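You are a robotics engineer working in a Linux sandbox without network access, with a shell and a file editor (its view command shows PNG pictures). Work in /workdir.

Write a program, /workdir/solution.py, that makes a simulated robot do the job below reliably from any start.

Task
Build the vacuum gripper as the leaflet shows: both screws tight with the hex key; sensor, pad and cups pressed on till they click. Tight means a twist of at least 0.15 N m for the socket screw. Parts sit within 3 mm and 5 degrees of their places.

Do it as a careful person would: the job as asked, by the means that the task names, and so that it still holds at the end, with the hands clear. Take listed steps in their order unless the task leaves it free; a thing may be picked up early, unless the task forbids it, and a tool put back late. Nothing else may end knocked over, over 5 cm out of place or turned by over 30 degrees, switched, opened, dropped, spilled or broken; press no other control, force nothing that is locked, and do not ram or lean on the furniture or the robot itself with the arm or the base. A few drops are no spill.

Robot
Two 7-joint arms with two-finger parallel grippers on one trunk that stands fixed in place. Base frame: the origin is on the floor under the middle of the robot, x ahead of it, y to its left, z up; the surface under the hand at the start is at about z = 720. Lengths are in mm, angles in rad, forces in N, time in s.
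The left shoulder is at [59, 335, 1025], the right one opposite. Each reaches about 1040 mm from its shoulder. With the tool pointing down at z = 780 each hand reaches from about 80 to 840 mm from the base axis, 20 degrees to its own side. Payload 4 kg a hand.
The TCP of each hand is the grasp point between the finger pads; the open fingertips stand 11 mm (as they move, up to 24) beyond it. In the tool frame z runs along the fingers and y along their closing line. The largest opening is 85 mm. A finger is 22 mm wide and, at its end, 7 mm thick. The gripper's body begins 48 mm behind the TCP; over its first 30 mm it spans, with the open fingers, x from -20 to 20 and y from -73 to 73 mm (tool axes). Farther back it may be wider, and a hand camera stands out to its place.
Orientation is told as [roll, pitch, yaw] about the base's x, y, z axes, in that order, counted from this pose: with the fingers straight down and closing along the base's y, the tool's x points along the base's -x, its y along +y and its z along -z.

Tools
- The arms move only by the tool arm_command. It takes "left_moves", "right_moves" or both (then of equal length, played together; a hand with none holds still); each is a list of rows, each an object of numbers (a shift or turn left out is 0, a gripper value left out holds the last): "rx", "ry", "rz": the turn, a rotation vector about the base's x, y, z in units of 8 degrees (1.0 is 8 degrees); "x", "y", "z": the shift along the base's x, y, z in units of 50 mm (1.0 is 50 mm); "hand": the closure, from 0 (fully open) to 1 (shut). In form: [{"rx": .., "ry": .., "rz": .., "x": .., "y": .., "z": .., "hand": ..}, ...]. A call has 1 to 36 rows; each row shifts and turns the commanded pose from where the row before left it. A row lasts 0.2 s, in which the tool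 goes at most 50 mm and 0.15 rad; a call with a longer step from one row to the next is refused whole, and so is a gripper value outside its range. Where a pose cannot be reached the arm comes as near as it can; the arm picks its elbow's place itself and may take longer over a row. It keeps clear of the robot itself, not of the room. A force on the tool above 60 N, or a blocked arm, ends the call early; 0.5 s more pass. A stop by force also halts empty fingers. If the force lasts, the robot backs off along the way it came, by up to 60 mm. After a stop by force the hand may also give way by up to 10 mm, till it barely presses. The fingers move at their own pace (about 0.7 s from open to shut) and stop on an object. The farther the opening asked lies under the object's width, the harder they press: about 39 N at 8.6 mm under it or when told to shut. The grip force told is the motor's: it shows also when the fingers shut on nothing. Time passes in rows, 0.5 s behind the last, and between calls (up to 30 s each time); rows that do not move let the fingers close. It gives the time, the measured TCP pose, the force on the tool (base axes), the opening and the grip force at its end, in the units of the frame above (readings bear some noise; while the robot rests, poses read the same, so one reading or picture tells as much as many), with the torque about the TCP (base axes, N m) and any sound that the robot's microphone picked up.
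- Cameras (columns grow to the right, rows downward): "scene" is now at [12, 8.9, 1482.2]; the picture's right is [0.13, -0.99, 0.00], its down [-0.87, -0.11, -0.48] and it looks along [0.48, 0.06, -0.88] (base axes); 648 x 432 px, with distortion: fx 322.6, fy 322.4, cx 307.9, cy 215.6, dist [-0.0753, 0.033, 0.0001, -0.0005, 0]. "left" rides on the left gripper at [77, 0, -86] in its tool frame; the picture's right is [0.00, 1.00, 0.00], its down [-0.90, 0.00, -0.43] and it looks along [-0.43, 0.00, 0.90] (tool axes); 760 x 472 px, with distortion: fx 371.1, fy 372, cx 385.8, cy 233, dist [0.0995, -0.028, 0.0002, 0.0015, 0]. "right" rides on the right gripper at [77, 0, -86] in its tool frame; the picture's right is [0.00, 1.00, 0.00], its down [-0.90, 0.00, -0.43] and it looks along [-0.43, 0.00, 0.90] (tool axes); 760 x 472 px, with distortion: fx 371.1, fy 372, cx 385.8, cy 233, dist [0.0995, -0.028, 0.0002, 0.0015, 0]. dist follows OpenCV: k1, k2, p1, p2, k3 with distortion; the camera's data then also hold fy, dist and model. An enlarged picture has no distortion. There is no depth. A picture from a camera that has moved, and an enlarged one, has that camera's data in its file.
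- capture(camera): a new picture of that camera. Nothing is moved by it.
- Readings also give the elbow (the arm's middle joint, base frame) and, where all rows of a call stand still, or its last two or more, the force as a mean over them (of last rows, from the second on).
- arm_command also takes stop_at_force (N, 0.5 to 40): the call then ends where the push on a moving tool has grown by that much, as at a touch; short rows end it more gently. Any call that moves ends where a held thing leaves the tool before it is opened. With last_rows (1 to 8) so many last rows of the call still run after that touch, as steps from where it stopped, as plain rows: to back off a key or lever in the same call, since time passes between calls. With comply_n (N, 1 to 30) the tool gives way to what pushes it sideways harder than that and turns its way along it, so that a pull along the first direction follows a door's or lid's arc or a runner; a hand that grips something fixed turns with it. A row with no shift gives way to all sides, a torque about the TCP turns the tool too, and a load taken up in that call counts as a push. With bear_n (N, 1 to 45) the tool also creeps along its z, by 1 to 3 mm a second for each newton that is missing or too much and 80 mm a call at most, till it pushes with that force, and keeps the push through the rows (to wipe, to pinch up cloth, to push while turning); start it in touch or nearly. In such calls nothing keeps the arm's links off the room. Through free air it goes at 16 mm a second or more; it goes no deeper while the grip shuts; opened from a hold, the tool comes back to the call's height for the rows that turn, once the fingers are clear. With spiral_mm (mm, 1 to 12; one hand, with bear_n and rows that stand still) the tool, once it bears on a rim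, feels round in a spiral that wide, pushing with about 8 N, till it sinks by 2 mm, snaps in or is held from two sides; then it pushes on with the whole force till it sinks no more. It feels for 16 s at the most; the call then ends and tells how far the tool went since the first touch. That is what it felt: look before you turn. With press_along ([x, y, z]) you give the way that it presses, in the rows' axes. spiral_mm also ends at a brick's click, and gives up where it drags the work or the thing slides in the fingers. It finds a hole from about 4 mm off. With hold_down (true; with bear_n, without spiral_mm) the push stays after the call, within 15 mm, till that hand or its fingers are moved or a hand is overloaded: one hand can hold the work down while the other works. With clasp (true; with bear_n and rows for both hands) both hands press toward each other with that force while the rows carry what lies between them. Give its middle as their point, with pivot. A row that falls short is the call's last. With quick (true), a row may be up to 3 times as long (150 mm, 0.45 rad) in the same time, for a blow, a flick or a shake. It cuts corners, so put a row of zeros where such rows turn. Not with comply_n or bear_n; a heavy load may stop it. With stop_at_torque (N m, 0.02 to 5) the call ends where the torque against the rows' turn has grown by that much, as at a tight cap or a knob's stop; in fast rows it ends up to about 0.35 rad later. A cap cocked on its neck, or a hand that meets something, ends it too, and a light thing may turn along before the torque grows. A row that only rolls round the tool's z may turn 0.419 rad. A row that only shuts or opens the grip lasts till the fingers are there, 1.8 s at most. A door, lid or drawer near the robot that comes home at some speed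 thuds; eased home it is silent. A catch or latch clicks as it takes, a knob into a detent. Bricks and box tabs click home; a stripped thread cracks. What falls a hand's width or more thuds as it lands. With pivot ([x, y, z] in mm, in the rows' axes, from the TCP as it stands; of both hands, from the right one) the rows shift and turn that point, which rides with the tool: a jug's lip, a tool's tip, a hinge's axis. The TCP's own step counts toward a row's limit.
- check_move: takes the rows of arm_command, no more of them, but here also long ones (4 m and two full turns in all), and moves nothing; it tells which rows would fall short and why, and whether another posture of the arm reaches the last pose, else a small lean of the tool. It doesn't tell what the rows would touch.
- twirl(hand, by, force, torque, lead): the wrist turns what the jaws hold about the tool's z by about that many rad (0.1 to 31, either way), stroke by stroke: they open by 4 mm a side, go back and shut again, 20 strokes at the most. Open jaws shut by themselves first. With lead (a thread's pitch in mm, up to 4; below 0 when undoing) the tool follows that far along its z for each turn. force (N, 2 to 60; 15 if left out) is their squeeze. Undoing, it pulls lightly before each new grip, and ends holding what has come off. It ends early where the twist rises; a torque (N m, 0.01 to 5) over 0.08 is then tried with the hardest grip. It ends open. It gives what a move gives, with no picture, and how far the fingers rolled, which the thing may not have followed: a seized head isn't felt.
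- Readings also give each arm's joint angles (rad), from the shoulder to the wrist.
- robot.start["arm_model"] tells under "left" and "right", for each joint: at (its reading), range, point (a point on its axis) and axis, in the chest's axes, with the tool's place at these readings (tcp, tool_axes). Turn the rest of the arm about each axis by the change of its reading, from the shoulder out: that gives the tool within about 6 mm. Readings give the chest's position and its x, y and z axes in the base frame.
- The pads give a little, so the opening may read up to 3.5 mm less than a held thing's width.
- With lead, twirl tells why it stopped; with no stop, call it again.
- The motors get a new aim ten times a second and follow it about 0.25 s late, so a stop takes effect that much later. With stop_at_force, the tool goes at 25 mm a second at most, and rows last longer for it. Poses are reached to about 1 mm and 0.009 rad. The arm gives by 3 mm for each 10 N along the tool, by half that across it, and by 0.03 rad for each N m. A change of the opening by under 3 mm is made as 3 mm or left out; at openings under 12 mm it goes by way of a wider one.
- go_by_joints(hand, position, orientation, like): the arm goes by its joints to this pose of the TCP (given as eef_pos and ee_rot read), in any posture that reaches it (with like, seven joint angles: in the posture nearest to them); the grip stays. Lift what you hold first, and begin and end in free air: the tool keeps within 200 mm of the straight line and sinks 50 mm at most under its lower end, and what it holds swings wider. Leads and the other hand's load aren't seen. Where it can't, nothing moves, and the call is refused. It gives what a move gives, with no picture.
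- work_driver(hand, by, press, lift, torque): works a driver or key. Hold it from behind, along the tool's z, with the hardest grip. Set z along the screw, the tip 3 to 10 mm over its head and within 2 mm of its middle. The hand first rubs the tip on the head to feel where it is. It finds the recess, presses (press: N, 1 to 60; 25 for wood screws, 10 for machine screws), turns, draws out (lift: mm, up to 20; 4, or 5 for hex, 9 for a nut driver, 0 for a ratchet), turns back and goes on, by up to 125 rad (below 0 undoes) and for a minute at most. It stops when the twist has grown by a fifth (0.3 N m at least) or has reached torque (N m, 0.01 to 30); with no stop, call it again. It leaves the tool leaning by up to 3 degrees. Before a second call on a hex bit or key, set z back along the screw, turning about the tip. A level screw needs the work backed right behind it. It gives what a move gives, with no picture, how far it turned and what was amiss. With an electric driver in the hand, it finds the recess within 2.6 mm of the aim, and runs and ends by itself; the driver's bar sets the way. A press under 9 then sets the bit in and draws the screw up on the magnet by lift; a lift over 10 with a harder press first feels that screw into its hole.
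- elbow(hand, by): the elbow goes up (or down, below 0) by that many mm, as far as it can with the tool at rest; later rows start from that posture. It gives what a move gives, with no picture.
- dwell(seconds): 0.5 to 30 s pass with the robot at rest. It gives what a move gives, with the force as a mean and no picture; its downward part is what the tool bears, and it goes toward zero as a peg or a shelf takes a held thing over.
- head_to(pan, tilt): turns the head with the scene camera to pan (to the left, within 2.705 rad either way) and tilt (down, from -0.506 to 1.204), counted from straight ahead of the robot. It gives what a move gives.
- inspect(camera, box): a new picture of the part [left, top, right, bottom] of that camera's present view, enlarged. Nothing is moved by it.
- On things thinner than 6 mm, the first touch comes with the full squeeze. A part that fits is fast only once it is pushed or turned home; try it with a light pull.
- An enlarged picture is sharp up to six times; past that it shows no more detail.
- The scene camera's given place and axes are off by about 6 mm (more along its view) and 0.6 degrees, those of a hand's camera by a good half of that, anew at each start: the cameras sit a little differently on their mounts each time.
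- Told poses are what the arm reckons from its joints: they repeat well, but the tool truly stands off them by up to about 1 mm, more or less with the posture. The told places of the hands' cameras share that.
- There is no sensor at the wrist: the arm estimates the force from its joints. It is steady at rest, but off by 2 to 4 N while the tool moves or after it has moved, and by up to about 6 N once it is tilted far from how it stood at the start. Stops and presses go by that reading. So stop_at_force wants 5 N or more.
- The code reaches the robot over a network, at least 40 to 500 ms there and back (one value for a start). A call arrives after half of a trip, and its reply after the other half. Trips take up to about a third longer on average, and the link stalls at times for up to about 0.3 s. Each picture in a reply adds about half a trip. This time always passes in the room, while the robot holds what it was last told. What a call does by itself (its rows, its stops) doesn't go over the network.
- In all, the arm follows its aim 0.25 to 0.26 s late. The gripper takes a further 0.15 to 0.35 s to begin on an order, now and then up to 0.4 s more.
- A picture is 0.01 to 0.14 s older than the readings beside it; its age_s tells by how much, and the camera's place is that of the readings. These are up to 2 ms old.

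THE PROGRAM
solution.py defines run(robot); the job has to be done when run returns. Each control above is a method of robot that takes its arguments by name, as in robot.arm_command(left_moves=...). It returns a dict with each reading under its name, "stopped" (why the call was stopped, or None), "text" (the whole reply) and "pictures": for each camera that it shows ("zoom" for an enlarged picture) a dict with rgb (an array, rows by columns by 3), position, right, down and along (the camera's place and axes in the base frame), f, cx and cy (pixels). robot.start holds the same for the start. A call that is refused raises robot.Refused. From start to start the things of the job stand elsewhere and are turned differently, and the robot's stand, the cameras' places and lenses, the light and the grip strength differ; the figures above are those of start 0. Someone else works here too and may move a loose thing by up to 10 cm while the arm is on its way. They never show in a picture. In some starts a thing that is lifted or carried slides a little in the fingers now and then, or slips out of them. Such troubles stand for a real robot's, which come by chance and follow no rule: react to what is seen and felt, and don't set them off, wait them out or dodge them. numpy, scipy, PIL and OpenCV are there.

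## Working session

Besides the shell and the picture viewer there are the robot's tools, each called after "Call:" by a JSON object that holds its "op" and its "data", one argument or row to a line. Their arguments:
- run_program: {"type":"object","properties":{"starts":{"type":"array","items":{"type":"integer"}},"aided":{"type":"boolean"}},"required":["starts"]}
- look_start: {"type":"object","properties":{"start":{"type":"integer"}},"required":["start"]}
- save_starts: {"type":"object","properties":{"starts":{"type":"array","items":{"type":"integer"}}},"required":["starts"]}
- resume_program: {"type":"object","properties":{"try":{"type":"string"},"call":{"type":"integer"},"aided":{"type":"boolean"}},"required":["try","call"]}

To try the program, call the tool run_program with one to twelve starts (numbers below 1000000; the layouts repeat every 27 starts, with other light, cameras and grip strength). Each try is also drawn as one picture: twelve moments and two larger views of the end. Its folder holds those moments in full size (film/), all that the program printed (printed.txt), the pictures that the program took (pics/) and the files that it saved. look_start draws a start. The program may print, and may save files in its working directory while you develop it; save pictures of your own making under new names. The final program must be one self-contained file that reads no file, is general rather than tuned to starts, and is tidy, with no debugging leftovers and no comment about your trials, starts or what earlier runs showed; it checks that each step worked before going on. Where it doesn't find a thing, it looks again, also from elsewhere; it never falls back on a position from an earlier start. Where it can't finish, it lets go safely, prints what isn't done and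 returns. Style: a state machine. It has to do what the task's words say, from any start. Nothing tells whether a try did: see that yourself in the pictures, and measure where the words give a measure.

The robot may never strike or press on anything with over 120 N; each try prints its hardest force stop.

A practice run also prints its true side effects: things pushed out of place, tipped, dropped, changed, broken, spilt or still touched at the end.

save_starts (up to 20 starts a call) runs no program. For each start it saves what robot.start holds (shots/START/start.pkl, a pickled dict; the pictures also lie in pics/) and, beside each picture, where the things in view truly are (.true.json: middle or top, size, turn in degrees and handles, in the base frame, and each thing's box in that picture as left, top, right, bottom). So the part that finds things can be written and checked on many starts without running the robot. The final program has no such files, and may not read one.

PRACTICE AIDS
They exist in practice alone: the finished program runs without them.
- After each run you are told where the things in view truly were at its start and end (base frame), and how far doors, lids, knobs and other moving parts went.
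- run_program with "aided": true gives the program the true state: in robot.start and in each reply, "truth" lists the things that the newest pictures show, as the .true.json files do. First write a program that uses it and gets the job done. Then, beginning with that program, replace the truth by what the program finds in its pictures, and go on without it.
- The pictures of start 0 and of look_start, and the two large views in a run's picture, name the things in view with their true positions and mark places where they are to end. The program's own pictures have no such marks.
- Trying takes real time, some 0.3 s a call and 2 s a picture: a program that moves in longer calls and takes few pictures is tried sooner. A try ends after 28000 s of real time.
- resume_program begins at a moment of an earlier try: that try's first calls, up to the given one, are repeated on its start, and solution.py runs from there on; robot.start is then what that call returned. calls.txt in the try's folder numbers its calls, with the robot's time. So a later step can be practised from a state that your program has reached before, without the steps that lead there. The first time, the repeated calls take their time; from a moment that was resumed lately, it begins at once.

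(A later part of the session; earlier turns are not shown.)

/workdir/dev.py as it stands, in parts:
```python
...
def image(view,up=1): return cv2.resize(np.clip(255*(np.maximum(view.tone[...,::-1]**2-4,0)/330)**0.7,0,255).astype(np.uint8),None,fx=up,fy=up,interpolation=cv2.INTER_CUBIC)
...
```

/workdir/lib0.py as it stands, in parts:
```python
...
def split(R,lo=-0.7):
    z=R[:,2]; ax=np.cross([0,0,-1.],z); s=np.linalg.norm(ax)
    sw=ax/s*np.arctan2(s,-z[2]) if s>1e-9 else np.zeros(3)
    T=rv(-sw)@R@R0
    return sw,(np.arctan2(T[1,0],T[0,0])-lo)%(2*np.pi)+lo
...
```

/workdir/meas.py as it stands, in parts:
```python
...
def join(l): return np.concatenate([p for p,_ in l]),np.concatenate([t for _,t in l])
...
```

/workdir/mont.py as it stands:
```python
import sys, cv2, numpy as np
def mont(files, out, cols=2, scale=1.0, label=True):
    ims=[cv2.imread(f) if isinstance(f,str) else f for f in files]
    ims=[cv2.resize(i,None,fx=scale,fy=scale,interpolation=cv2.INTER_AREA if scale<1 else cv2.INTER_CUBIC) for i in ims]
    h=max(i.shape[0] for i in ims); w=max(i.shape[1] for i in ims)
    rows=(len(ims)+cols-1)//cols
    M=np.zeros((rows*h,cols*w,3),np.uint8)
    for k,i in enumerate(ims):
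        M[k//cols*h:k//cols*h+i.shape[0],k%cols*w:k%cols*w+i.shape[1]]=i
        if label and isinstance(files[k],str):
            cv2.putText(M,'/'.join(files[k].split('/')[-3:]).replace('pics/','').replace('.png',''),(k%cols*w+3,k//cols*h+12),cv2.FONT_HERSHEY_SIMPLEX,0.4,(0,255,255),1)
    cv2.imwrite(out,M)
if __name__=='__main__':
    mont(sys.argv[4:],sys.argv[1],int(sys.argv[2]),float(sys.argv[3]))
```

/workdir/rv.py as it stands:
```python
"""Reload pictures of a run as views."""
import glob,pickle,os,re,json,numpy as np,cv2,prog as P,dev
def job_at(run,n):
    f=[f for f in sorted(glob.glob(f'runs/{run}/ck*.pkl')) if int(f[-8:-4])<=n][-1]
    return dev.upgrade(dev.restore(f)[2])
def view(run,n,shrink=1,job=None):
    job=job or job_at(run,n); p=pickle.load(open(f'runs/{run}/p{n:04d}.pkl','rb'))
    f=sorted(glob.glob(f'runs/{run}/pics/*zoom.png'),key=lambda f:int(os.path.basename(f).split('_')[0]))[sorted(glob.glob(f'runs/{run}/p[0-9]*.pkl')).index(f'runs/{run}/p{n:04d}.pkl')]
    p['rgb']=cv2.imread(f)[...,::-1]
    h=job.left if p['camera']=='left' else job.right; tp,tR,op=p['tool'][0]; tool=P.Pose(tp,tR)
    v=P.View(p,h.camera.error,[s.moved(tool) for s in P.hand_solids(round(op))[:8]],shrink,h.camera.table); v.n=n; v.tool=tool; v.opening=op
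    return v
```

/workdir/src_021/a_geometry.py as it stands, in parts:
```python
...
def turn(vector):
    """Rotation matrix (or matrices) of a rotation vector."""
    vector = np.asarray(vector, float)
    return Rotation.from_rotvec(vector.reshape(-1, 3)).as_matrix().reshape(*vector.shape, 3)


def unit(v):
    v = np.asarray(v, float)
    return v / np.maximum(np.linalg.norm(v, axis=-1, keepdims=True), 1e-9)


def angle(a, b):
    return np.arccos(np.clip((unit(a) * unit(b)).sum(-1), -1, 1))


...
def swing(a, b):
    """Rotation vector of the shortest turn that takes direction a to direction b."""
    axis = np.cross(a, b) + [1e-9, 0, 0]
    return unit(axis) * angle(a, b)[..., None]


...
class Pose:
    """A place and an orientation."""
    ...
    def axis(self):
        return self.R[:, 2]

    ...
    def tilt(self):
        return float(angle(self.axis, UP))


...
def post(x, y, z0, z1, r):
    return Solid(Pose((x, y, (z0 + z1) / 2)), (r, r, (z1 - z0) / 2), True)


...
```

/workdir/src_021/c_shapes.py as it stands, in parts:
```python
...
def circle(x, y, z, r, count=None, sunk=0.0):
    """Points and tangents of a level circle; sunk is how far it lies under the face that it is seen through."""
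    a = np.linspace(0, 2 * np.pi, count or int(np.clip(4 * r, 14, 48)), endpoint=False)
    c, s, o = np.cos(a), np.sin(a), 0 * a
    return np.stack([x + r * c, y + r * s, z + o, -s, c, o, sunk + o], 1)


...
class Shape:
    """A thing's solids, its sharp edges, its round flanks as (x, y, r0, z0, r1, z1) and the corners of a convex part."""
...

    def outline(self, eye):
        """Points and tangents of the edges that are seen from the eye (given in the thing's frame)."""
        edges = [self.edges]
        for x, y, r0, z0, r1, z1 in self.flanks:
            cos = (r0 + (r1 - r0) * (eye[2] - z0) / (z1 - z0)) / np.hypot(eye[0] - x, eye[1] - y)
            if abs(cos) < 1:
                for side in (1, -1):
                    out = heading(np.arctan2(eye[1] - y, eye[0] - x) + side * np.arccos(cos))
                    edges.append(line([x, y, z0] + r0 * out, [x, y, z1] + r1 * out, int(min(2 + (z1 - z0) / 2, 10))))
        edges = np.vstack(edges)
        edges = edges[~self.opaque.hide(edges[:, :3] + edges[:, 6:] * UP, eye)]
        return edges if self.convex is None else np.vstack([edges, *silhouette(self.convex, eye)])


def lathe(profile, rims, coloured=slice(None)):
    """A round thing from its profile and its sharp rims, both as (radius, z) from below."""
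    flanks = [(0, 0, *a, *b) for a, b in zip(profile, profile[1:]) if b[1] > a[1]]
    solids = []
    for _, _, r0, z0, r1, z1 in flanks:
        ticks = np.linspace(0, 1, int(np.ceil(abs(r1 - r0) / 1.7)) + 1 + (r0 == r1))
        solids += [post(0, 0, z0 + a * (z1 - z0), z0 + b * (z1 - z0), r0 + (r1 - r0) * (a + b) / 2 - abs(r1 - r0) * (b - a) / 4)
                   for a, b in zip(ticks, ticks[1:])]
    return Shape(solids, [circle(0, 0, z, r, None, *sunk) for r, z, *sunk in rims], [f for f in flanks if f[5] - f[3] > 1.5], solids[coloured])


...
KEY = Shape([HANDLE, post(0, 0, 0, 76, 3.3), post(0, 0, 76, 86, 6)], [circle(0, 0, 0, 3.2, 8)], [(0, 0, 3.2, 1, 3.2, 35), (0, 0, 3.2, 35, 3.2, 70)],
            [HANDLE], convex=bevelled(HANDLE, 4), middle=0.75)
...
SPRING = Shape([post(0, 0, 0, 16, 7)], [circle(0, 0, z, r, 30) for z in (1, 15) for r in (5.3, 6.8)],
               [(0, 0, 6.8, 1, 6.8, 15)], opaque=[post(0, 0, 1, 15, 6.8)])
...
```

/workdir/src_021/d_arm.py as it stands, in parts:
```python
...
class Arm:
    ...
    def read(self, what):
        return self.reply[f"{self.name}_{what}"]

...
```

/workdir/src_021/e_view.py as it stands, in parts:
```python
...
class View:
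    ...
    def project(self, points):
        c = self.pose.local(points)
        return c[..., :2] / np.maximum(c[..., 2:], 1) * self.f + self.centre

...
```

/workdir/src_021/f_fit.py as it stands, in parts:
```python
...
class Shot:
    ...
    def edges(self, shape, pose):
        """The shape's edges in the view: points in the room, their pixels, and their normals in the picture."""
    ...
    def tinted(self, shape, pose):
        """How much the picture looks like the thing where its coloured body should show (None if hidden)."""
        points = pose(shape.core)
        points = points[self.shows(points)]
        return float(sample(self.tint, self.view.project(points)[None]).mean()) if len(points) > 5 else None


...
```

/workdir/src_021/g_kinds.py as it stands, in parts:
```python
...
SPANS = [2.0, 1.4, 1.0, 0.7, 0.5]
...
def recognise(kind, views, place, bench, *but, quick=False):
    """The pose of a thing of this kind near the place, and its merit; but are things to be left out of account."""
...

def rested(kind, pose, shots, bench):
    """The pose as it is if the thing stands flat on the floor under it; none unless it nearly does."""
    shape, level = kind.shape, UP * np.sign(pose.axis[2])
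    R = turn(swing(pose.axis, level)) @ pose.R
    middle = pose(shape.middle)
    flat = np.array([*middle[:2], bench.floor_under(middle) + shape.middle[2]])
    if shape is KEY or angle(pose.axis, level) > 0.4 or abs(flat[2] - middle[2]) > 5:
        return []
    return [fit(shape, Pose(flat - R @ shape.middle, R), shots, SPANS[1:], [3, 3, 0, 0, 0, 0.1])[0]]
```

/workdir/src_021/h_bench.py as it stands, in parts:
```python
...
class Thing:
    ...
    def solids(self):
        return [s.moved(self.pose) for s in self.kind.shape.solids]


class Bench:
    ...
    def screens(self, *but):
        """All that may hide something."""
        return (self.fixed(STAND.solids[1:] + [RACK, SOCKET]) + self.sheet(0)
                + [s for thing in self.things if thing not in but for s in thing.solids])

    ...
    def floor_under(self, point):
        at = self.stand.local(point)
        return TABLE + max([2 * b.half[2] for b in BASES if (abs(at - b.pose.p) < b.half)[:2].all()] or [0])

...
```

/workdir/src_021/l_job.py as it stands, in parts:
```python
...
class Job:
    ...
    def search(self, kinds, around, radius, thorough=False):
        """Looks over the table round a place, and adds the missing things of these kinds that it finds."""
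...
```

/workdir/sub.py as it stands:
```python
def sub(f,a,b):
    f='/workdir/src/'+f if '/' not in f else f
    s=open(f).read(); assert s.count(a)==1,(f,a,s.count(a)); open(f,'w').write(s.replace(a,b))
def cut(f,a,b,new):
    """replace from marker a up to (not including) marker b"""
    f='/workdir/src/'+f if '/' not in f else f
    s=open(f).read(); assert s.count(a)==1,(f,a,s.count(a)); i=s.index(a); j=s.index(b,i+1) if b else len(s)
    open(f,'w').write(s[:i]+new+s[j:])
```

```bash
cd /workdir && grep -E "^ *(215|788|821) .*recognise" runs/021_start39/log.txt | cut -c1-200; python3 - <<'E'
import glob,re,numpy as np,collections
T=collections.defaultdict(list); F=collections.defaultdict(list); S=collections.defaultdict(list)
for f in sorted(glob.glob('/workdir/runs/021_*/log.txt')+glob.glob('/workdir/runs/018_*/log.txt')):
    L=open(f).read().split('\n')
    for i,l in enumerate(L):
        m=re.search(r'recognise (\w+) .*> ([\d.]+) *$',l)
        if m and 'locate' in L[i+1]:
            e=re.search(r'err\[(.*?)\]',L[i+1]); 
            if '-> None' in L[i+1]: F[m[1]].append(float(m[2]))
            elif e and np.linalg.norm(np.array(e[1].split(),float))<6: T[m[1]].append(float(m[2]))
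            elif float(m[2])<0.55 and m[1] not in('key','plate'): print(f[14:-8],l[:150].strip(),e and e[0])
        m=re.search(r'refit (\w+) ([\d.]+)',l)
        if m and 'sits_right' in L[i+1] and 'True' in L[i+1]: S[m[1]].append(float(m[2]))
for k in T: print(k,'true',len(T[k]),np.sort(T[k])[:8],'none',np.sort(F[k])[-6:],'seated',np.sort(S[k])[:5])
E
python3 mont.py v/a.png 1 0.6 runs/021_start39/o0215_find_spring.jpg runs/021_start39/o0821_find_spring.jpg runs/021_start13/o0916_find_spring.jpg; ./lg 021_start13 916 945 190 | grep -E "locate|seen" | head; ./lg 021_start16 903 935 190 | grep -E "locate|seen" | head -4;  python3 mont.py v/b.png 2 0.6 runs/021_start13/o0900_spring.jpg runs/021_start16/o0890_collar.jpg
```

```text
 215  395.1       recognise spring [v209 v212 v215] [ 629.4 -283.2  734. ] -> <621.6 -279.4 736.1 t86@-2 y43> 0.37
 788 1736.1         recognise spring [v785 v788] [ 647.3 -137.7  791.7] -> <646.7 -134.9 777.4 t18@123 y2> 0.68
 821 1779.8       recognise spring [v815 v818 v821] [ 544.3 -129.9  785.2] -> <543.5 -133.2 777.3 t32@27 y-1> 0.37
021_start31 236  414.5       recognise spring [v230 v233 v236] [ 592.5 -272.4  734.5] -> <591.6 -286.5 731.4 t89@129 y38> 0.37 err[  36.7 -223.3   -4.5]
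021_start39 215  395.1       recognise spring [v209 v212 v215] [ 629.4 -283.2  734. ] -> <621.6 -279.4 736.1 t86@-2 y43> 0.37 err[ 88.6 -99.8   8.7]
021_start39 821 1779.8       recognise spring [v815 v818 v821] [ 544.3 -129.9  785.2] -> <543.5 -133.2 777.3 t32@27 y-1> 0.37 err[-96.8  -0.3  -0.9]
plate true 23 [0.47 0.48 0.5  0.51 0.52 0.57 0.57 0.59] none [0.25 0.25 0.26 0.26 0.26 0.28] seated [0.6  0.62 0.63 0.67 0.67]
gasket true 24 [0.98 0.98 0.98 0.98 0.98 0.99 0.99 0.99] none [] seated [0.77 0.77 0.78 0.8  0.8 ]
pad true 24 [0.9  0.91 0.91 0.99 1.03 1.04 1.07 1.08] none [0.27] seated [0.67 0.67 0.68 0.68 0.7 ]
sensor true 39 [0.71 0.73 0.75 0.76 0.77 0.78 0.8  0.8 ] none [0.04 0.04 0.05 0.17 0.19 0.21] seated [0.8  0.81 0.82 0.83 0.83]
screw true 138 [0.41 0.44 0.46 0.49 0.5  0.58 0.59 0.63] none [0.29 0.29 0.32 0.34 0.35 0.36] seated [0.66 0.68 0.7  0.72 0.72]
collar true 104 [0.75 0.84 0.87 0.91 0.91 0.92 0.94 0.95] none [] seated [0.91 0.92 0.93 0.93 0.93]
cup true 67 [0.71 0.73 0.74 0.75 0.76 0.77 0.78 0.79] none [] seated [0.75 0.75 0.75 0.75 0.76]
spring true 111 [0.37 0.4  0.47 0.52 0.53 0.54 0.54 0.59] none [0.29 0.3  0.31 0.32 0.33 0.35] seated [0.59 0.71 0.74 0.75 0.76]
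 916 1924.4 locate R spring [443.6 -41.6 728. ] spring[443.6 -41.6 728. ] -> None cpu1.3
925 1934 seen spring: 0.54[445. -41.] 0.25[524. 156.] 0.18[626. -33.] 0.13[ 529. -153.] 0.13[ 521. -185.] cpu2.8
 934 1945.2 locate R spring [445.3 -40.9 731.2] -> <443.5 -49.4 723.8 t90@91 y1> err[ 0.4 0.6 -3.2] tilt90 cpu1.2
 903 1904.4 locate R collar [441.1 2.5 725. ] collar[441.1 2.5 725. ] -> None 
912 1914 seen collar: 1.05[504. -7.] 
 918 1920.5 locate R collar [503.5 -6.9 725. ] -> <503.2 -7.1 720.0 t0@-6 y-0> err[ 0.2 -0.1 0. ] tilt0 
```

View /workdir/v/a.png

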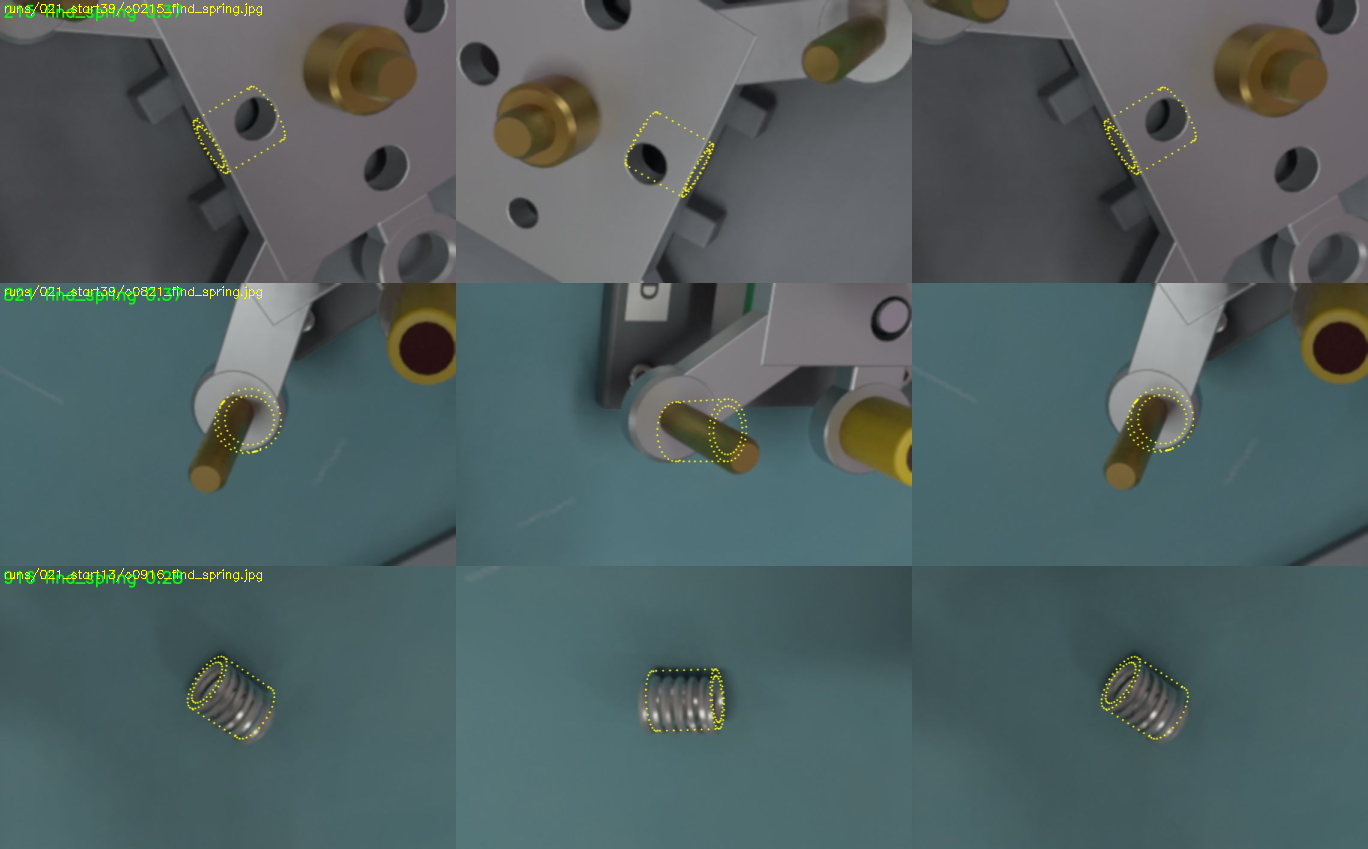

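```bash
cd /workdir && cat > t32.py <<'E'
from rv import *
import sys
K=P.KINDS['spring']
def cases():
    for f in sorted(glob.glob('runs/021_*/log.txt')+glob.glob('runs/018_*/log.txt')):
        L=open(f).read().split('\n'); run=f[5:-8]
        for i,l in enumerate(L):
            m=re.search(r'recognise spring \[(.*?)\] \[(.*?)\] -> (.*) ([\d.]+) *$',l)
            if m:
                e=re.search(r'err\[(.*?)\] tilt(\d+)',L[i+1]); t=re.search(r' t(\d+)@',m[3])
                yield dict(run=run,vs=[int(x[1:]) for x in m[1].split()],place=np.array(m[2].split(),float),val=float(m[4]),last='locate' in L[i+1],
                    err=e and np.linalg.norm(np.array(e[1].split(),float)),tilt=int(t[1]) if t else -1,ttilt=e and int(e[2]))
def load(c):
    try: job=job_at(c['run'],c['vs'][0])
    except IndexError: job=job_at(c['run'],400 if False else min(int(f[-8:-4]) for f in glob.glob(f"runs/{c['run']}/ck*.pkl")))
    job.bench.things=[t for t in job.bench.things if t.kind is not K or np.linalg.norm(t.middle-c['place'])>20]
    return job,[view(c['run'],n,2,job) for n in c['vs']]
if __name__=='__main__':
    C=[c for c in cases() if c['last'] and c['err'] is not None and c['err']<6 and c['ttilt']>30]
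    print(len(C),[(c['run'],c['vs'],c['val']) for c in C]); ims=[]
    for c in C[:8]:
        job,_=load(c)
        for n in c['vs'][:2]:
            v=view(c['run'],n,1,job); x,y=np.int32(v.project(c['place'])); x=np.clip(x,130,630); y=np.clip(y,130,342)
            ims.append(cv2.resize(dev.image(v)[y-130:y+130,x-130:x+130],(390,390),interpolation=cv2.INTER_CUBIC))
    ims+=[ims[0]*0]*(-len(ims)%4)
    cv2.imwrite('v/a.png',np.vstack([np.hstack(ims[i:i+4]) for i in range(0,min(len(ims),12),4)]))
E
python3 t32.py
```

```text
10 [('018_start13', [205, 208, 211], 0.4), ('018_start13', [1295, 1298], 0.62), ('021_start12', [727, 730], 0.81), ('021_start13', [233, 236], 0.59), ('021_start13', [829, 832], 0.67), ('021_start13', [849, 852], 0.54), ('021_start13', [869, 872], 0.53), ('021_start13', [890, 893, 896], 0.47), ('021_start13', [928, 931, 934], 0.37), ('021_start13', [950, 953], 0.62)]
```

View /workdir/v/a.png

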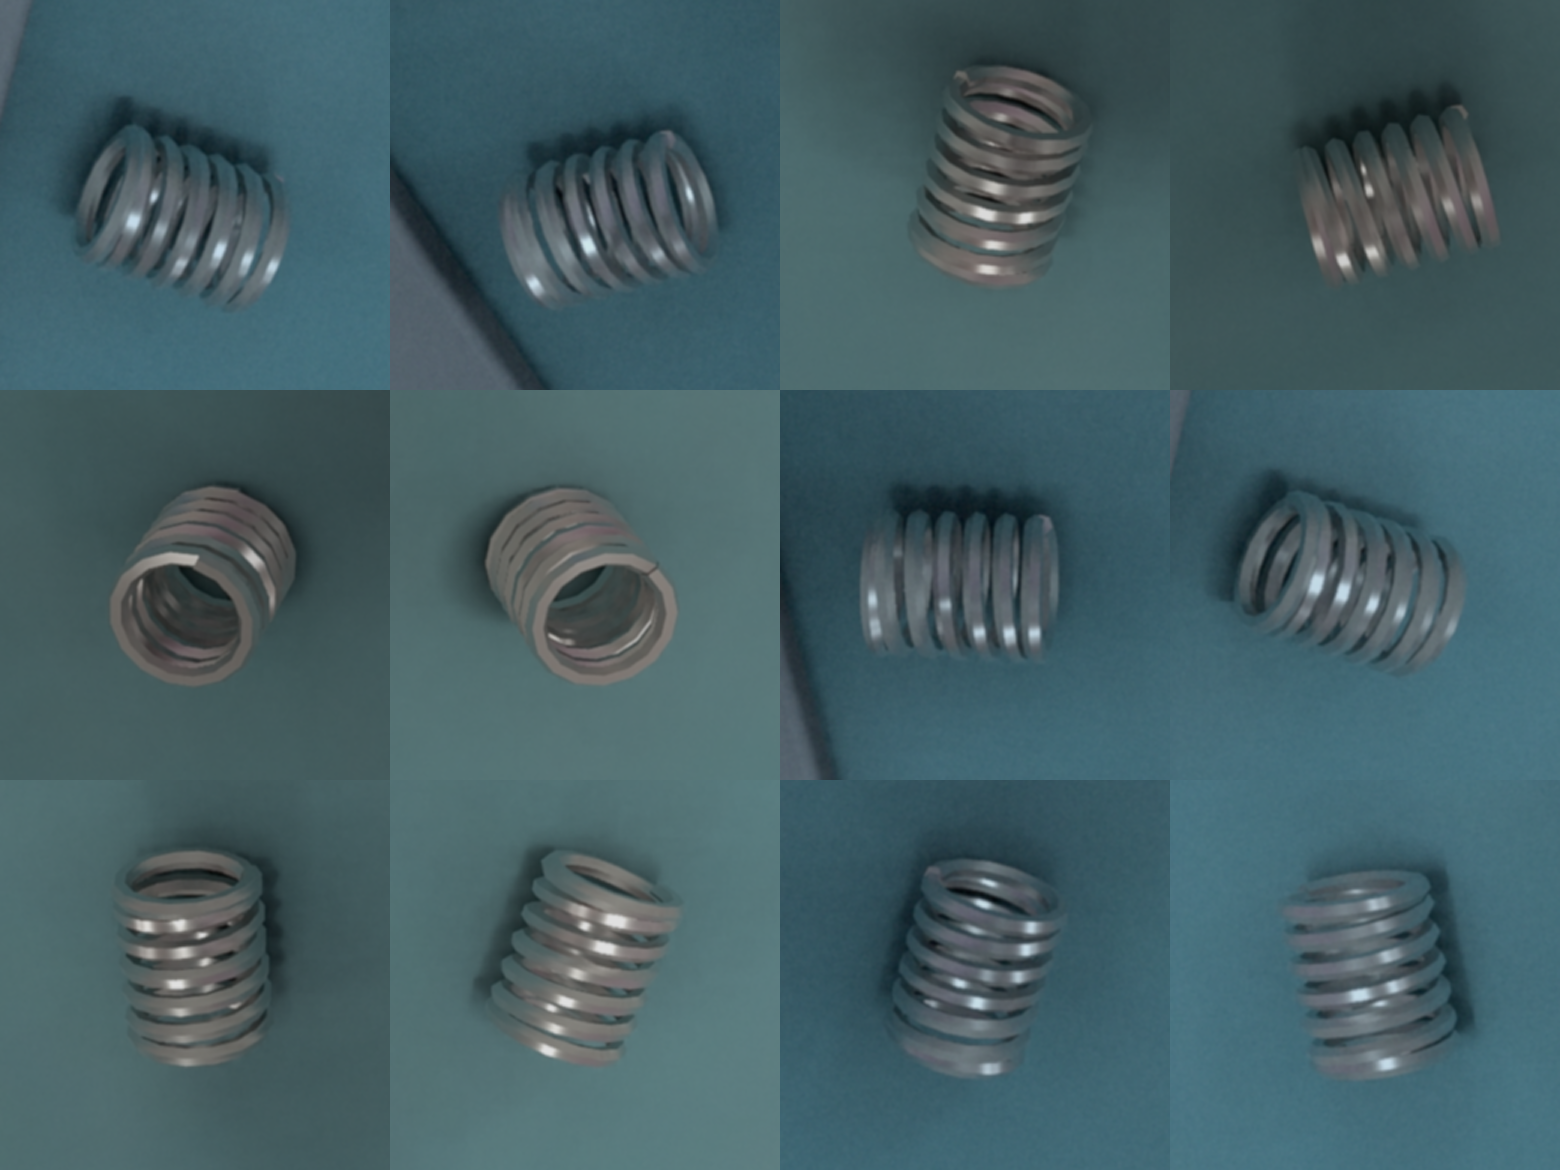

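```bash
cd /workdir && ./lg 021_start13 815 975 250 | grep -E "locate|plan spring|set_width|measure_grip|PRINT" | sed -E 's/\[\[<.*\]\] ->/->/; s/list[0-9]+//; s/way[0-9]//g' | cut -c1-235 | head -34; cat > t33.py <<'E'
from t32 import *
from multiprocessing import Pool
C=[c for c in cases() if c['last']]
for c in C: c['cls']='false' if (c['err'] is None and c['val']>0.15 and (c['run'],c['vs'][-1])!=('021_start13',916)) or (c['err'] or 0)>30 and c['val']<0.4 else 'lying' if c['tilt']>60 and (c['err'] or 0)<6 and c['val']>0.15 else 'up' if c['err'] is not None and c['err']<6 else None
up=sorted([c for c in C if c['cls']=='up'],key=lambda c:c['val']); C=[c for c in C if c['cls'] in('false','lying')]+up[:10]+up[10::12]
def sh(ends,coils=(),rs=(5.3,6.8)):
    return P.Shape([P.post(0,0,0,16,7)],[P.circle(0,0,z,r,30) for z in ends for r in rs]+[P.circle(0,0,z,6.8,14) for z in coils],[(0,0,6.8,1,6.8,15)],opaque=[P.post(0,0,ends[0],ends[1],6.8)])
VAR=[(sh((1,15)),0),(sh((.4,15.6)),0),(sh((.4,15.6),(4,6.7,9.3,12)),0),(sh((.4,15.6),(4,6.7,9.3,12)),2.)]
def one(c):
    job,V=load(c); out=[]
    for s,te in VAR:
        K.shape,K.tint_edges=s,te
        pose,val=P.recognise(K,V,c['place'],job.bench)
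        if pose is None: out.append('-'); continue
        shots=K.shots(V,c['place'],job.bench.screens()); t=np.mean([x for x in (s_.tinted(s,pose) for s_ in shots) if x is not None] or [0])
        a=pose.axis*np.sign(pose.axis[0]); out.append(f"{val:.2f}/{t:.2f}"+(f" t{np.degrees(pose.tilt):.0f}@{np.degrees(np.arctan2(a[1],a[0])):.0f} z{pose(s.middle)[2]-720:.1f}" if c['cls']=='lying' else ''))
    return f"{c['cls']} {c['run'][1:3]}_{c['run'][9:]} {c['vs'][-1]} "+' | '.join(out)
if __name__=='__main__':
    for r in sorted(Pool(2).map(one,C)): print(r)
E
timeout 570 python3 t33.py
```

```text
 818 1783.1 set_width right 5.00 -> None op13.3 gf25.0 F[-1.3 0.2 -0.7] 
 823 1789.2 measure_grip R -> 0.81 <-8.4 0.1 21.1 t89@0 y0> spring[445.7 -39.8 763.9] op13.30 err[ 0.7 0.2 -0.1] tilt96 
 825 1792.7 set_width right 23.00 -> None op23.1 gf0.0 F[-2.2 0.5 0.1] 
 832 1799.1 locate R spring [444.2 -40.1 728.2] spring[444.2 -40.1 728.2] -> <443.1 -46.4 725.9 t92@89 y-0> err[ 0.2 0.6 -1.4] tilt90 
 832 1799.1 plan spring[443.2 -38.4 725.6]  -> [11.51 (left at <443.1 -46.4 725.9 t92@89 y-91> tool <443.2 -37.7 746.5 t178@-91 y-91> w14 ) (left at <444.9 -47.6 728.0 t90@90 y90> tool <444.9 -39.6 748.9 t180@90 y-90> w14 )] 
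 838 1814.5 set_width left 5.00 -> None op13.3 gf24.6 F[ 0.2 -0.5 0.3] 
 843 1818.8 measure_grip L -> 0.41 <7.4 -0.1 21.1 t90@180 y175> spring[444.4 -39.5 762.8] op13.30 err[ 0.4 1.5 -1.2] tilt92 
 845 1822.1 set_width left 23.00 -> None op23.1 gf0.1 F[ 1.1 -1.3 -0.4] 
 852 1828.6 locate L spring [444.9 -39.4 727.8] spring[444.9 -39.4 727.8] -> <444.4 -31.9 725.1 t90@-90 y-0> err[-0.7 1.1 -2. ] tilt90 
 852 1828.6 plan spring[444.3 -39.9 725. ]  -> [13.29 (right at <444.4 -31.9 725.1 t90@-90 y-90> tool <444.3 -43.6 747.1 t171@90 y-90> w14 ) (right at <444.6 52.4 728.0 t90@90 y-90> tool <444.6 63.9 750.2 t171@-90 y90> w14 )] cpu1.8
 858 1843.5 set_width right 5.00 -> None op13.3 gf25.1 F[-0.8 1.3 0.6] 
 863 1853.8 measure_grip R -> 0.05 <-7.4 0.0 23.5 t99@-0 y-180> spring[445. 60.3 763.1] op13.30 err[-0. -1.7 -0.9] tilt90 
 865 1857.1 set_width right 23.00 -> None op23.1 gf0.0 F[-0.4 -0.2 0.9] 
 872 1863.0 locate R spring [444.2 59.6 727.4] spring[444.2 59.6 727.4] -> <444.1 54.7 724.7 t89@91 y0> err[ 0. 0.6 -2.2] tilt90 
 872 1863.0 plan spring[444. 62.6 724.8]  -> [11.83 (left at <444.1 54.7 724.7 t89@91 y91> tool <444.0 62.3 747.2 t179@91 y-89> w14 ) (left at <444.9 -47.6 728.0 t90@90 y180> tool <450.7 -39.6 749.7 t165@180 y-90> w14 )] 
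 879 1878.5 set_width left 5.00 -> None op13.3 gf28.7 F[-0.5 -0.5 -0.6] 
 884 1883.8 measure_grip L -> 1.78 <6.1 -0.0 21.4 t90@-180 y-0> spring[444.5 -38.6 763.7] op13.30 err[-0.5 2.4 -1.3] tilt91 
 886 1887.4 set_width left 23.00 -> None op23.1 gf0.1 F[-0.2 -0.6 1.3] 
 896 1898.2 locate L spring [445. -38.8 727.4] spring[445. -38.8 727.4] -> <443.6 -41.6 720.0 t0@-143 y0> err[ 0.6 -0.6 1. ] tilt90 cpu1.8
 896 1898.2 plan spring[443.6 -41.6 728. ]  -> [3.05 (right at <443.6 -41.6 720.0 t0@0 y-143> tool <443.6 -41.6 746.4 t180@0 y37> w14 ) (right at <545.6 -30.4 781.1 t0@-160 y-160> tool <545.5 -30.4 807.5 t180@20 y20> w14 )] 
 904 1912.8 set_width right 5.00 -> None op20.3 gf35.5 F[-2. 0.1 1.8] 
 906 1915.0 set_width right 23.00 -> None op23.1 gf0.1 F[-2. 0. 1.] 
 907 1916.2 PRINT pick: the fingers did not get the spring
 916 1924.4 locate R spring [443.6 -41.6 728. ] spring[443.6 -41.6 728. ] -> None cpu1.3
 934 1945.2 locate R spring [445.3 -40.9 731.2] -> <443.5 -49.4 723.8 t90@91 y1> err[ 0.4 0.6 -3.2] tilt90 cpu1.2
 934 1945.2 plan spring[443.4 -41.4 723.8]  -> [14.27 (right at <443.5 -49.4 723.8 t90@91 y91> tool <443.4 -41.4 746.3 t180@-89 y91> w14 ) (right at <444.6 52.4 728.0 t90@90 y-0> tool <450.4 60.4 749.7 t165@180 y90> w14 )] cpu1.1
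 939 1954.2 set_width right 5.00 -> None op13.3 gf29.3 F[-1.1 0.8 -0.3] 
 944 1959.4 measure_grip R -> 0.80 <-8.7 0.0 22.3 t91@-0 y-179> spring[444. 59.5 763.2] op13.30 err[-1. -0.5 -1.8] tilt90 
 946 1962.9 set_width right 23.00 -> None op23.1 gf0.1 F[-1.7 -0.1 -1.3] 
 953 1969.9 locate R spring [445.8 60.8 727.6] spring[445.8 60.8 727.6] -> <441.3 70.3 725.3 t89@-90 y-0> err[-0.7 1.4 -1.6] tilt90 
 953 1969.9 plan spring[441.3 62.4 725.4]  -> [10.48 (left at <441.3 70.3 725.3 t89@-90 y90> tool <441.3 52.2 747.5 t145@90 y-90> w14 ) (left at <545.6 -30.4 787.1 t0@-160 y-130> tool <531.5 -47.4 805.4 t126@50 y51> w14 )] 
 960 1985.0 set_width left 5.00 -> None op13.3 gf28.7 F[-0.3 -1.3 -1.6] 
 966 1996.3 measure_grip L -> 0.99 <-2.3 0.0 28.1 t127@-0 y-180> spring[544.9 -31. 845. ] op13.30 err[-0.1 -0. -2. ] tilt178 
 972 2003.2 set_width left 23.00 -> None op23.1 gf0.0 F[ 0.5 -0.4 -1.3] 
false 18_0 221 0.16/0.46 | 0.16/0.44 | 0.13/0.46 | 0.14/0.45
false 18_12 222 0.23/0.59 | 0.23/0.68 | 0.20/0.70 | 0.25/0.70
false 18_4 237 0.18/0.73 | 0.31/1.00 | 0.28/1.00 | 0.32/0.98
false 18_4 243 0.20/0.53 | 0.17/0.62 | 0.15/0.55 | 0.21/0.54
false 21_12 220 0.24/0.79 | 0.24/0.76 | 0.22/0.79 | 0.32/0.62
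false 21_18 236 0.23/0.72 | 0.29/0.82 | 0.21/0.82 | 0.31/0.79
false 21_18 246 0.24/0.51 | 0.26/0.62 | 0.21/0.63 | 0.26/0.60
false 21_18 779 0.32/0.67 | 0.33/0.69 | 0.36/0.70 | 0.32/0.88
false 21_31 227 0.25/0.66 | 0.24/0.64 | 0.25/0.65 | 0.27/0.53
false 21_31 236 0.37/0.57 | 0.28/0.48 | 0.29/0.59 | 0.31/0.54
false 21_35 204 0.23/0.47 | 0.13/0.55 | 0.16/0.56 | 0.25/0.48
false 21_39 215 0.34/1.00 | 0.23/0.78 | 0.21/0.77 | 0.23/0.68
false 21_39 761 0.17/0.44 | 0.16/0.42 | 0.13/0.42 | 0.19/0.62
false 21_39 770 0.17/0.47 | 0.16/0.39 | 0.13/0.54 | 0.15/0.61
false 21_39 797 0.28/0.75 | 0.25/0.73 | 0.24/0.75 | 0.26/0.82
false 21_39 812 0.31/0.59 | 0.33/0.60 | 0.33/0.60 | 0.35/0.62
false 21_39 821 0.38/0.68 | 0.36/0.68 | 0.35/0.67 | 0.34/0.85
false 21_39 835 0.31/0.78 | 0.31/0.77 | 0.30/0.76 | 0.40/0.77
false 21_39 865 0.23/0.45 | 0.18/0.47 | 0.14/0.46 | 0.15/0.58
false 21_39 874 0.26/0.47 | 0.22/0.44 | 0.17/0.45 | 0.22/0.45
false 21_39 922 0.23/0.74 | 0.44/0.73 | 0.37/0.73 | 0.21/0.75
false 21_4 230 0.35/0.53 | 0.32/0.53 | 0.26/0.53 | 0.29/0.54
false 21_4 253 0.32/0.77 | 0.30/0.83 | 0.27/0.77 | 0.32/0.84
false 21_4 647 0.30/0.71 | 0.23/0.70 | 0.36/0.74 | 0.37/0.75
false 21_42 219 0.24/0.85 | - | 0.11/0.72 | 0.17/0.70
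lying 18_13 1298 0.63/0.99 t91@1 z6.4 | 0.63/0.99 t91@1 z6.3 | 0.63/0.99 t88@3 z6.1 | 0.71/0.99 t88@1 z6.1
lying 18_13 211 0.41/1.00 t92@88 z4.5 | 0.54/1.00 t92@81 z5.8 | 0.52/1.00 t93@86 z5.5 | 0.52/1.00 t86@78 z5.6
lying 21_13 236 0.60/0.99 t96@84 z6.5 | 0.59/1.00 t89@80 z6.7 | 0.59/0.99 t91@83 z6.1 | 0.66/1.00 t91@82 z6.2
lying 21_13 832 0.67/1.00 t92@89 z5.6 | 0.61/1.00 t88@90 z5.4 | 0.62/1.00 t91@90 z5.4 | 0.64/1.00 t91@-89 z5.7
lying 21_13 852 0.54/0.95 t0@48 z8.0 | 0.54/1.00 t89@-85 z4.8 | 0.55/1.00 t89@-82 z5.6 | 0.59/1.00 t91@-84 z5.5
lying 21_13 872 0.59/1.00 t91@89 z5.6 | 0.63/0.99 t90@-89 z5.3 | 0.64/0.99 t90@-86 z5.8 | 0.71/0.99 t89@-89 z6.4
lying 21_13 916 0.27/1.00 t89@-87 z3.3 | 0.57/1.00 t90@88 z5.4 | 0.57/1.00 t90@89 z5.1 | 0.54/1.00 t91@88 z5.0
lying 21_13 934 0.40/1.00 t90@-88 z4.0 | 0.60/0.99 t90@89 z5.5 | 0.64/0.99 t90@-90 z5.5 | 0.62/1.00 t90@-89 z5.4
lying 21_13 953 0.64/1.00 t90@-85 z5.3 | 0.64/0.99 t90@-86 z5.5 | 0.60/0.99 t90@89 z5.3 | 0.63/0.99 t89@-90 z5.7
lying 21_39 913 0.82/0.93 t1@-26 z65.3 | 0.84/0.94 t1@-26 z64.8 | 0.50/0.93 t89@65 z63.9 | 0.50/0.94 t18@-29 z63.2
up 18_0 228 0.68/0.99 | 0.74/0.99 | 0.77/0.99 | 0.79/0.99
up 18_16 249 0.72/0.95 | 0.73/0.95 | 0.77/0.94 | 0.79/0.95
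up 18_17 241 0.79/0.99 | 0.79/0.99 | 0.81/0.99 | 0.87/0.99
up 18_17 253 0.75/0.92 | 0.69/0.91 | 0.71/0.91 | 0.75/0.92
up 18_19 213 0.69/0.97 | 0.70/0.97 | 0.72/0.96 | 0.72/0.96
up 18_8 538 0.68/0.93 | 0.69/0.93 | 0.66/0.94 | 0.74/0.94
up 21_13 896 0.45/0.94 | 0.46/0.99 | 0.47/1.00 | 0.43/0.92
up 21_15 221 0.66/0.91 | 0.68/0.91 | 0.70/0.92 | 0.78/0.91
up 21_15 235 0.70/0.94 | 0.72/0.95 | 0.74/0.95 | 0.75/0.95
up 21_16 234 0.66/0.96 | 0.69/0.96 | 0.71/0.96 | 0.75/0.97
up 21_18 208 0.76/0.94 | 0.75/0.94 | 0.79/0.94 | 0.80/0.94
up 21_31 217 0.66/0.98 | 0.67/0.98 | 0.66/0.98 | 0.72/0.98
up 21_35 210 0.73/0.96 | 0.78/0.96 | 0.79/0.96 | 0.84/0.96
up 21_39 1013 0.77/0.97 | 0.69/0.97 | 0.77/0.97 | 0.73/0.97
up 21_39 322 0.84/0.96 | 0.80/0.96 | 0.80/0.96 | 0.88/0.96
up 21_39 788 0.82/0.95 | 0.84/0.95 | 0.65/0.94 | 0.64/0.94
up 21_39 907 0.78/0.92 | 0.77/0.92 | 0.76/0.93 | 0.78/0.93
up 21_42 225 0.70/0.96 | 0.65/0.96 | 0.70/0.96 | 0.73/0.96
```

```bash
cd /workdir && python3 - <<'E'
from sub import *
sub('c_shapes.py','''def lathe(profile''','''class Coil(Shape):
    """A helical spring with closed ends. The outline of its end turns depends on where they are seen from."""

    def __init__(self, radius, wire, height):
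        turns = [circle(0, 0, z, radius, 30) for z in (wire, height - wire)]
        super().__init__([post(0, 0, 0, height, radius + wire)], turns, [(0, 0, radius + wire, wire, radius + wire, height - wire)],
                         opaque=[post(0, 0, wire, height - wire, radius + wire)])
        self.wire = wire

    def rims(self, eye):
        aside = np.pad(self.wire * unit(np.cross(self.edges[:, 3:6], self.edges[:, :3] - eye)), ((0, 0), (0, 4)))
        return np.vstack([self.edges + aside, self.edges - aside])


def lathe(profile''')
sub('c_shapes.py','''    def outline(self, eye):''','''    def rims(self, eye):
        return self.edges

    def outline(self, eye):''')
sub('c_shapes.py','''        edges = [self.edges]
''','''        edges = [self.rims(eye)]
''')
cut('g_kinds.py','def rested(',None,'''def rested(kind, pose, shots, bench):
    """The pose as it is if the thing stands flat on the floor under it, or a spring lies on it; none unless it nearly does."""
    shape, middle = kind.shape, pose(kind.shape.middle)
    lying = shape is SPRING and abs(pose.axis[2]) < 0.7
    level = unit(pose.axis * [1, 1, 0]) if lying else UP * np.sign(pose.axis[2])
    R = turn(swing(pose.axis, level)) @ pose.R
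    flat = np.array([*middle[:2], bench.floor_under(middle) + (shape.solids[0].half[0] if lying else shape.middle[2])])
    if shape is KEY or angle(pose.axis, level) > 0.4 or abs(flat[2] - middle[2]) > 5:
        return []
    return [fit(shape, Pose(flat - R @ shape.middle, R), shots, SPANS[1:], [3, 3, 0, 0, 0, 0.1])[0]]


''')
s=open('t33.py').read()
s=s.replace("VAR=[(sh((1,15)),0),(sh((.4,15.6)),0),(sh((.4,15.6),(4,6.7,9.3,12)),0),(sh((.4,15.6),(4,6.7,9.3,12)),2.)]","VAR=[(sh((.4,15.6)),0),(P.Coil(6,.9,16),0),(P.Coil(6.1,.8,16),0),(P.Coil(6.1,.9,16.3),0)]").replace("K.shape,K.tint_edges=s,te","K.shape,K.tint_edges=s,te; P.SPRING=s")
s=s.replace("if c['cls']=='lying' else ''","if c['cls']=='lying' or c['cls']=='up' and pose.tilt>.1 else ''")
open('t33.py','w').write(s)
E
timeout 570 python3 t33.py | awk '/^false/{ if ($0 ~ / 0\.(3|4|5)[0-9]\//) print; next} {print}'
```

```text
false 18_4 237 0.31/1.00 | 0.27/1.00 | 0.25/1.00 | 0.31/1.00
false 21_18 236 0.32/0.80 | 0.30/0.77 | 0.28/0.76 | 0.25/0.77
false 21_18 779 0.33/0.69 | 0.28/0.64 | 0.32/0.90 | 0.31/0.68
false 21_31 236 0.31/0.47 | 0.24/0.50 | 0.27/0.55 | 0.26/0.51
false 21_39 215 0.23/0.78 | 0.30/0.72 | 0.22/0.74 | 0.21/0.73
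false 21_39 812 0.33/0.60 | 0.30/0.60 | 0.32/0.60 | 0.32/0.60
false 21_39 821 0.36/0.68 | 0.35/0.88 | 0.38/0.67 | 0.33/0.67
false 21_39 835 0.31/0.77 | 0.30/0.72 | 0.34/0.74 | 0.31/0.74
false 21_39 922 0.44/0.73 | 0.45/0.71 | 0.47/0.71 | 0.48/0.72
false 21_4 230 0.37/0.52 | 0.29/0.50 | 0.29/0.51 | 0.27/0.48
false 21_4 253 0.34/1.00 | 0.37/0.85 | 0.36/0.82 | 0.34/0.80
false 21_4 647 0.23/0.70 | 0.35/0.70 | 0.36/0.70 | 0.37/0.71
lying 18_13 1298 0.70/0.99 t90@2 z7.0 | 0.69/0.99 t90@1 z6.9 | 0.67/0.99 t90@0 z6.9 | 0.64/0.99 t91@1 z5.8
lying 18_13 211 0.63/0.99 t90@74 z7.0 | 0.61/0.99 t90@81 z6.9 | 0.59/0.99 t90@81 z6.9 | 0.60/0.99 t90@77 z7.0
lying 21_13 236 0.67/1.00 t90@84 z7.0 | 0.67/1.00 t90@81 z6.9 | 0.64/1.00 t90@80 z6.9 | 0.64/1.00 t86@80 z6.6
lying 21_13 832 0.69/0.99 t90@88 z7.0 | 0.69/0.99 t90@87 z6.9 | 0.69/0.99 t90@88 z6.9 | 0.64/0.98 t90@85 z7.0
lying 21_13 852 0.67/1.00 t90@88 z7.0 | 0.62/0.99 t90@-90 z6.9 | 0.56/1.00 t90@-89 z6.9 | 0.58/0.98 t90@88 z7.0
lying 21_13 872 0.73/0.98 t90@-90 z7.0 | 0.71/0.98 t90@89 z6.9 | 0.69/0.98 t90@-90 z6.9 | 0.64/0.98 t85@-88 z5.9
lying 21_13 916 0.62/0.98 t90@89 z7.0 | 0.63/0.99 t90@-90 z6.9 | 0.62/0.99 t90@-90 z6.9 | 0.55/0.98 t90@88 z7.0
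lying 21_13 934 0.65/0.98 t90@89 z7.0 | 0.66/0.99 t90@-89 z6.9 | 0.67/0.99 t90@89 z6.9 | 0.61/0.99 t90@87 z7.0
lying 21_13 953 0.69/0.99 t90@-89 z7.0 | 0.64/0.99 t90@89 z6.9 | 0.65/0.99 t90@-90 z6.9 | 0.62/0.98 t90@89 z7.0
lying 21_39 913 0.84/0.94 t1@-26 z64.8 | 0.81/0.94 t1@-34 z64.2 | 0.73/0.94 t1@-48 z65.1 | 0.64/0.94 t2@-60 z64.1
up 18_0 228 0.74/0.99 | 0.66/0.99 | 0.66/0.99 | 0.61/0.96 t16@-49 z14.8
up 18_16 249 0.73/0.95 | 0.68/0.95 | 0.66/0.95 | 0.67/0.95
up 18_17 241 0.79/0.99 | 0.74/0.99 | 0.68/0.99 | 0.70/0.99
up 18_17 253 0.69/0.91 | 0.68/0.92 | 0.68/0.92 | 0.68/0.92
up 18_19 213 0.70/0.97 | 0.72/0.97 | 0.67/0.97 | 0.66/0.97
up 18_8 538 0.69/0.93 | 0.65/0.94 | 0.64/0.92 t7@-57 z7.8 | 0.66/0.93
up 21_13 896 0.62/0.99 t90@-89 z7.0 | 0.59/0.99 t90@-89 z6.9 | 0.57/0.98 t90@-86 z6.9 | 0.54/0.97 t90@-87 z7.0
up 21_15 221 0.68/0.91 | 0.68/0.89 t10@50 z8.0 | 0.66/0.89 t11@45 z7.8 | 0.68/0.91
up 21_15 235 0.72/0.95 | 0.69/0.95 | 0.66/0.95 | 0.62/0.94 t6@42 z13.4
up 21_16 234 0.69/0.96 | 0.66/0.96 | 0.68/0.96 | 0.62/0.96
up 21_18 208 0.75/0.94 | 0.65/0.94 | 0.76/0.94 t9@-73 z7.5 | 0.66/0.94 t8@-80 z7.3
up 21_31 217 0.67/0.98 | 0.67/0.98 | 0.60/0.96 t90@-59 z12.9 | 0.62/0.97
up 21_35 210 0.78/0.96 | 0.68/0.96 | 0.65/0.96 | 0.63/0.93 t17@84 z8.0
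up 21_39 1013 0.69/0.97 | 0.70/0.97 | 0.66/0.97 | 0.69/0.97 t8@10 z7.7
up 21_39 322 0.80/0.96 | 0.72/0.96 | 0.69/0.96 | 0.69/0.96
up 21_39 788 0.84/0.95 | 0.81/0.97 | 0.71/0.97 | 0.69/0.97
up 21_39 907 0.77/0.92 | 0.63/0.95 | 0.67/0.97 | 0.61/0.97 t19@-13 z63.5
up 21_42 225 0.65/0.96 | 0.67/0.96 | 0.67/0.97 | 0.65/0.96
```

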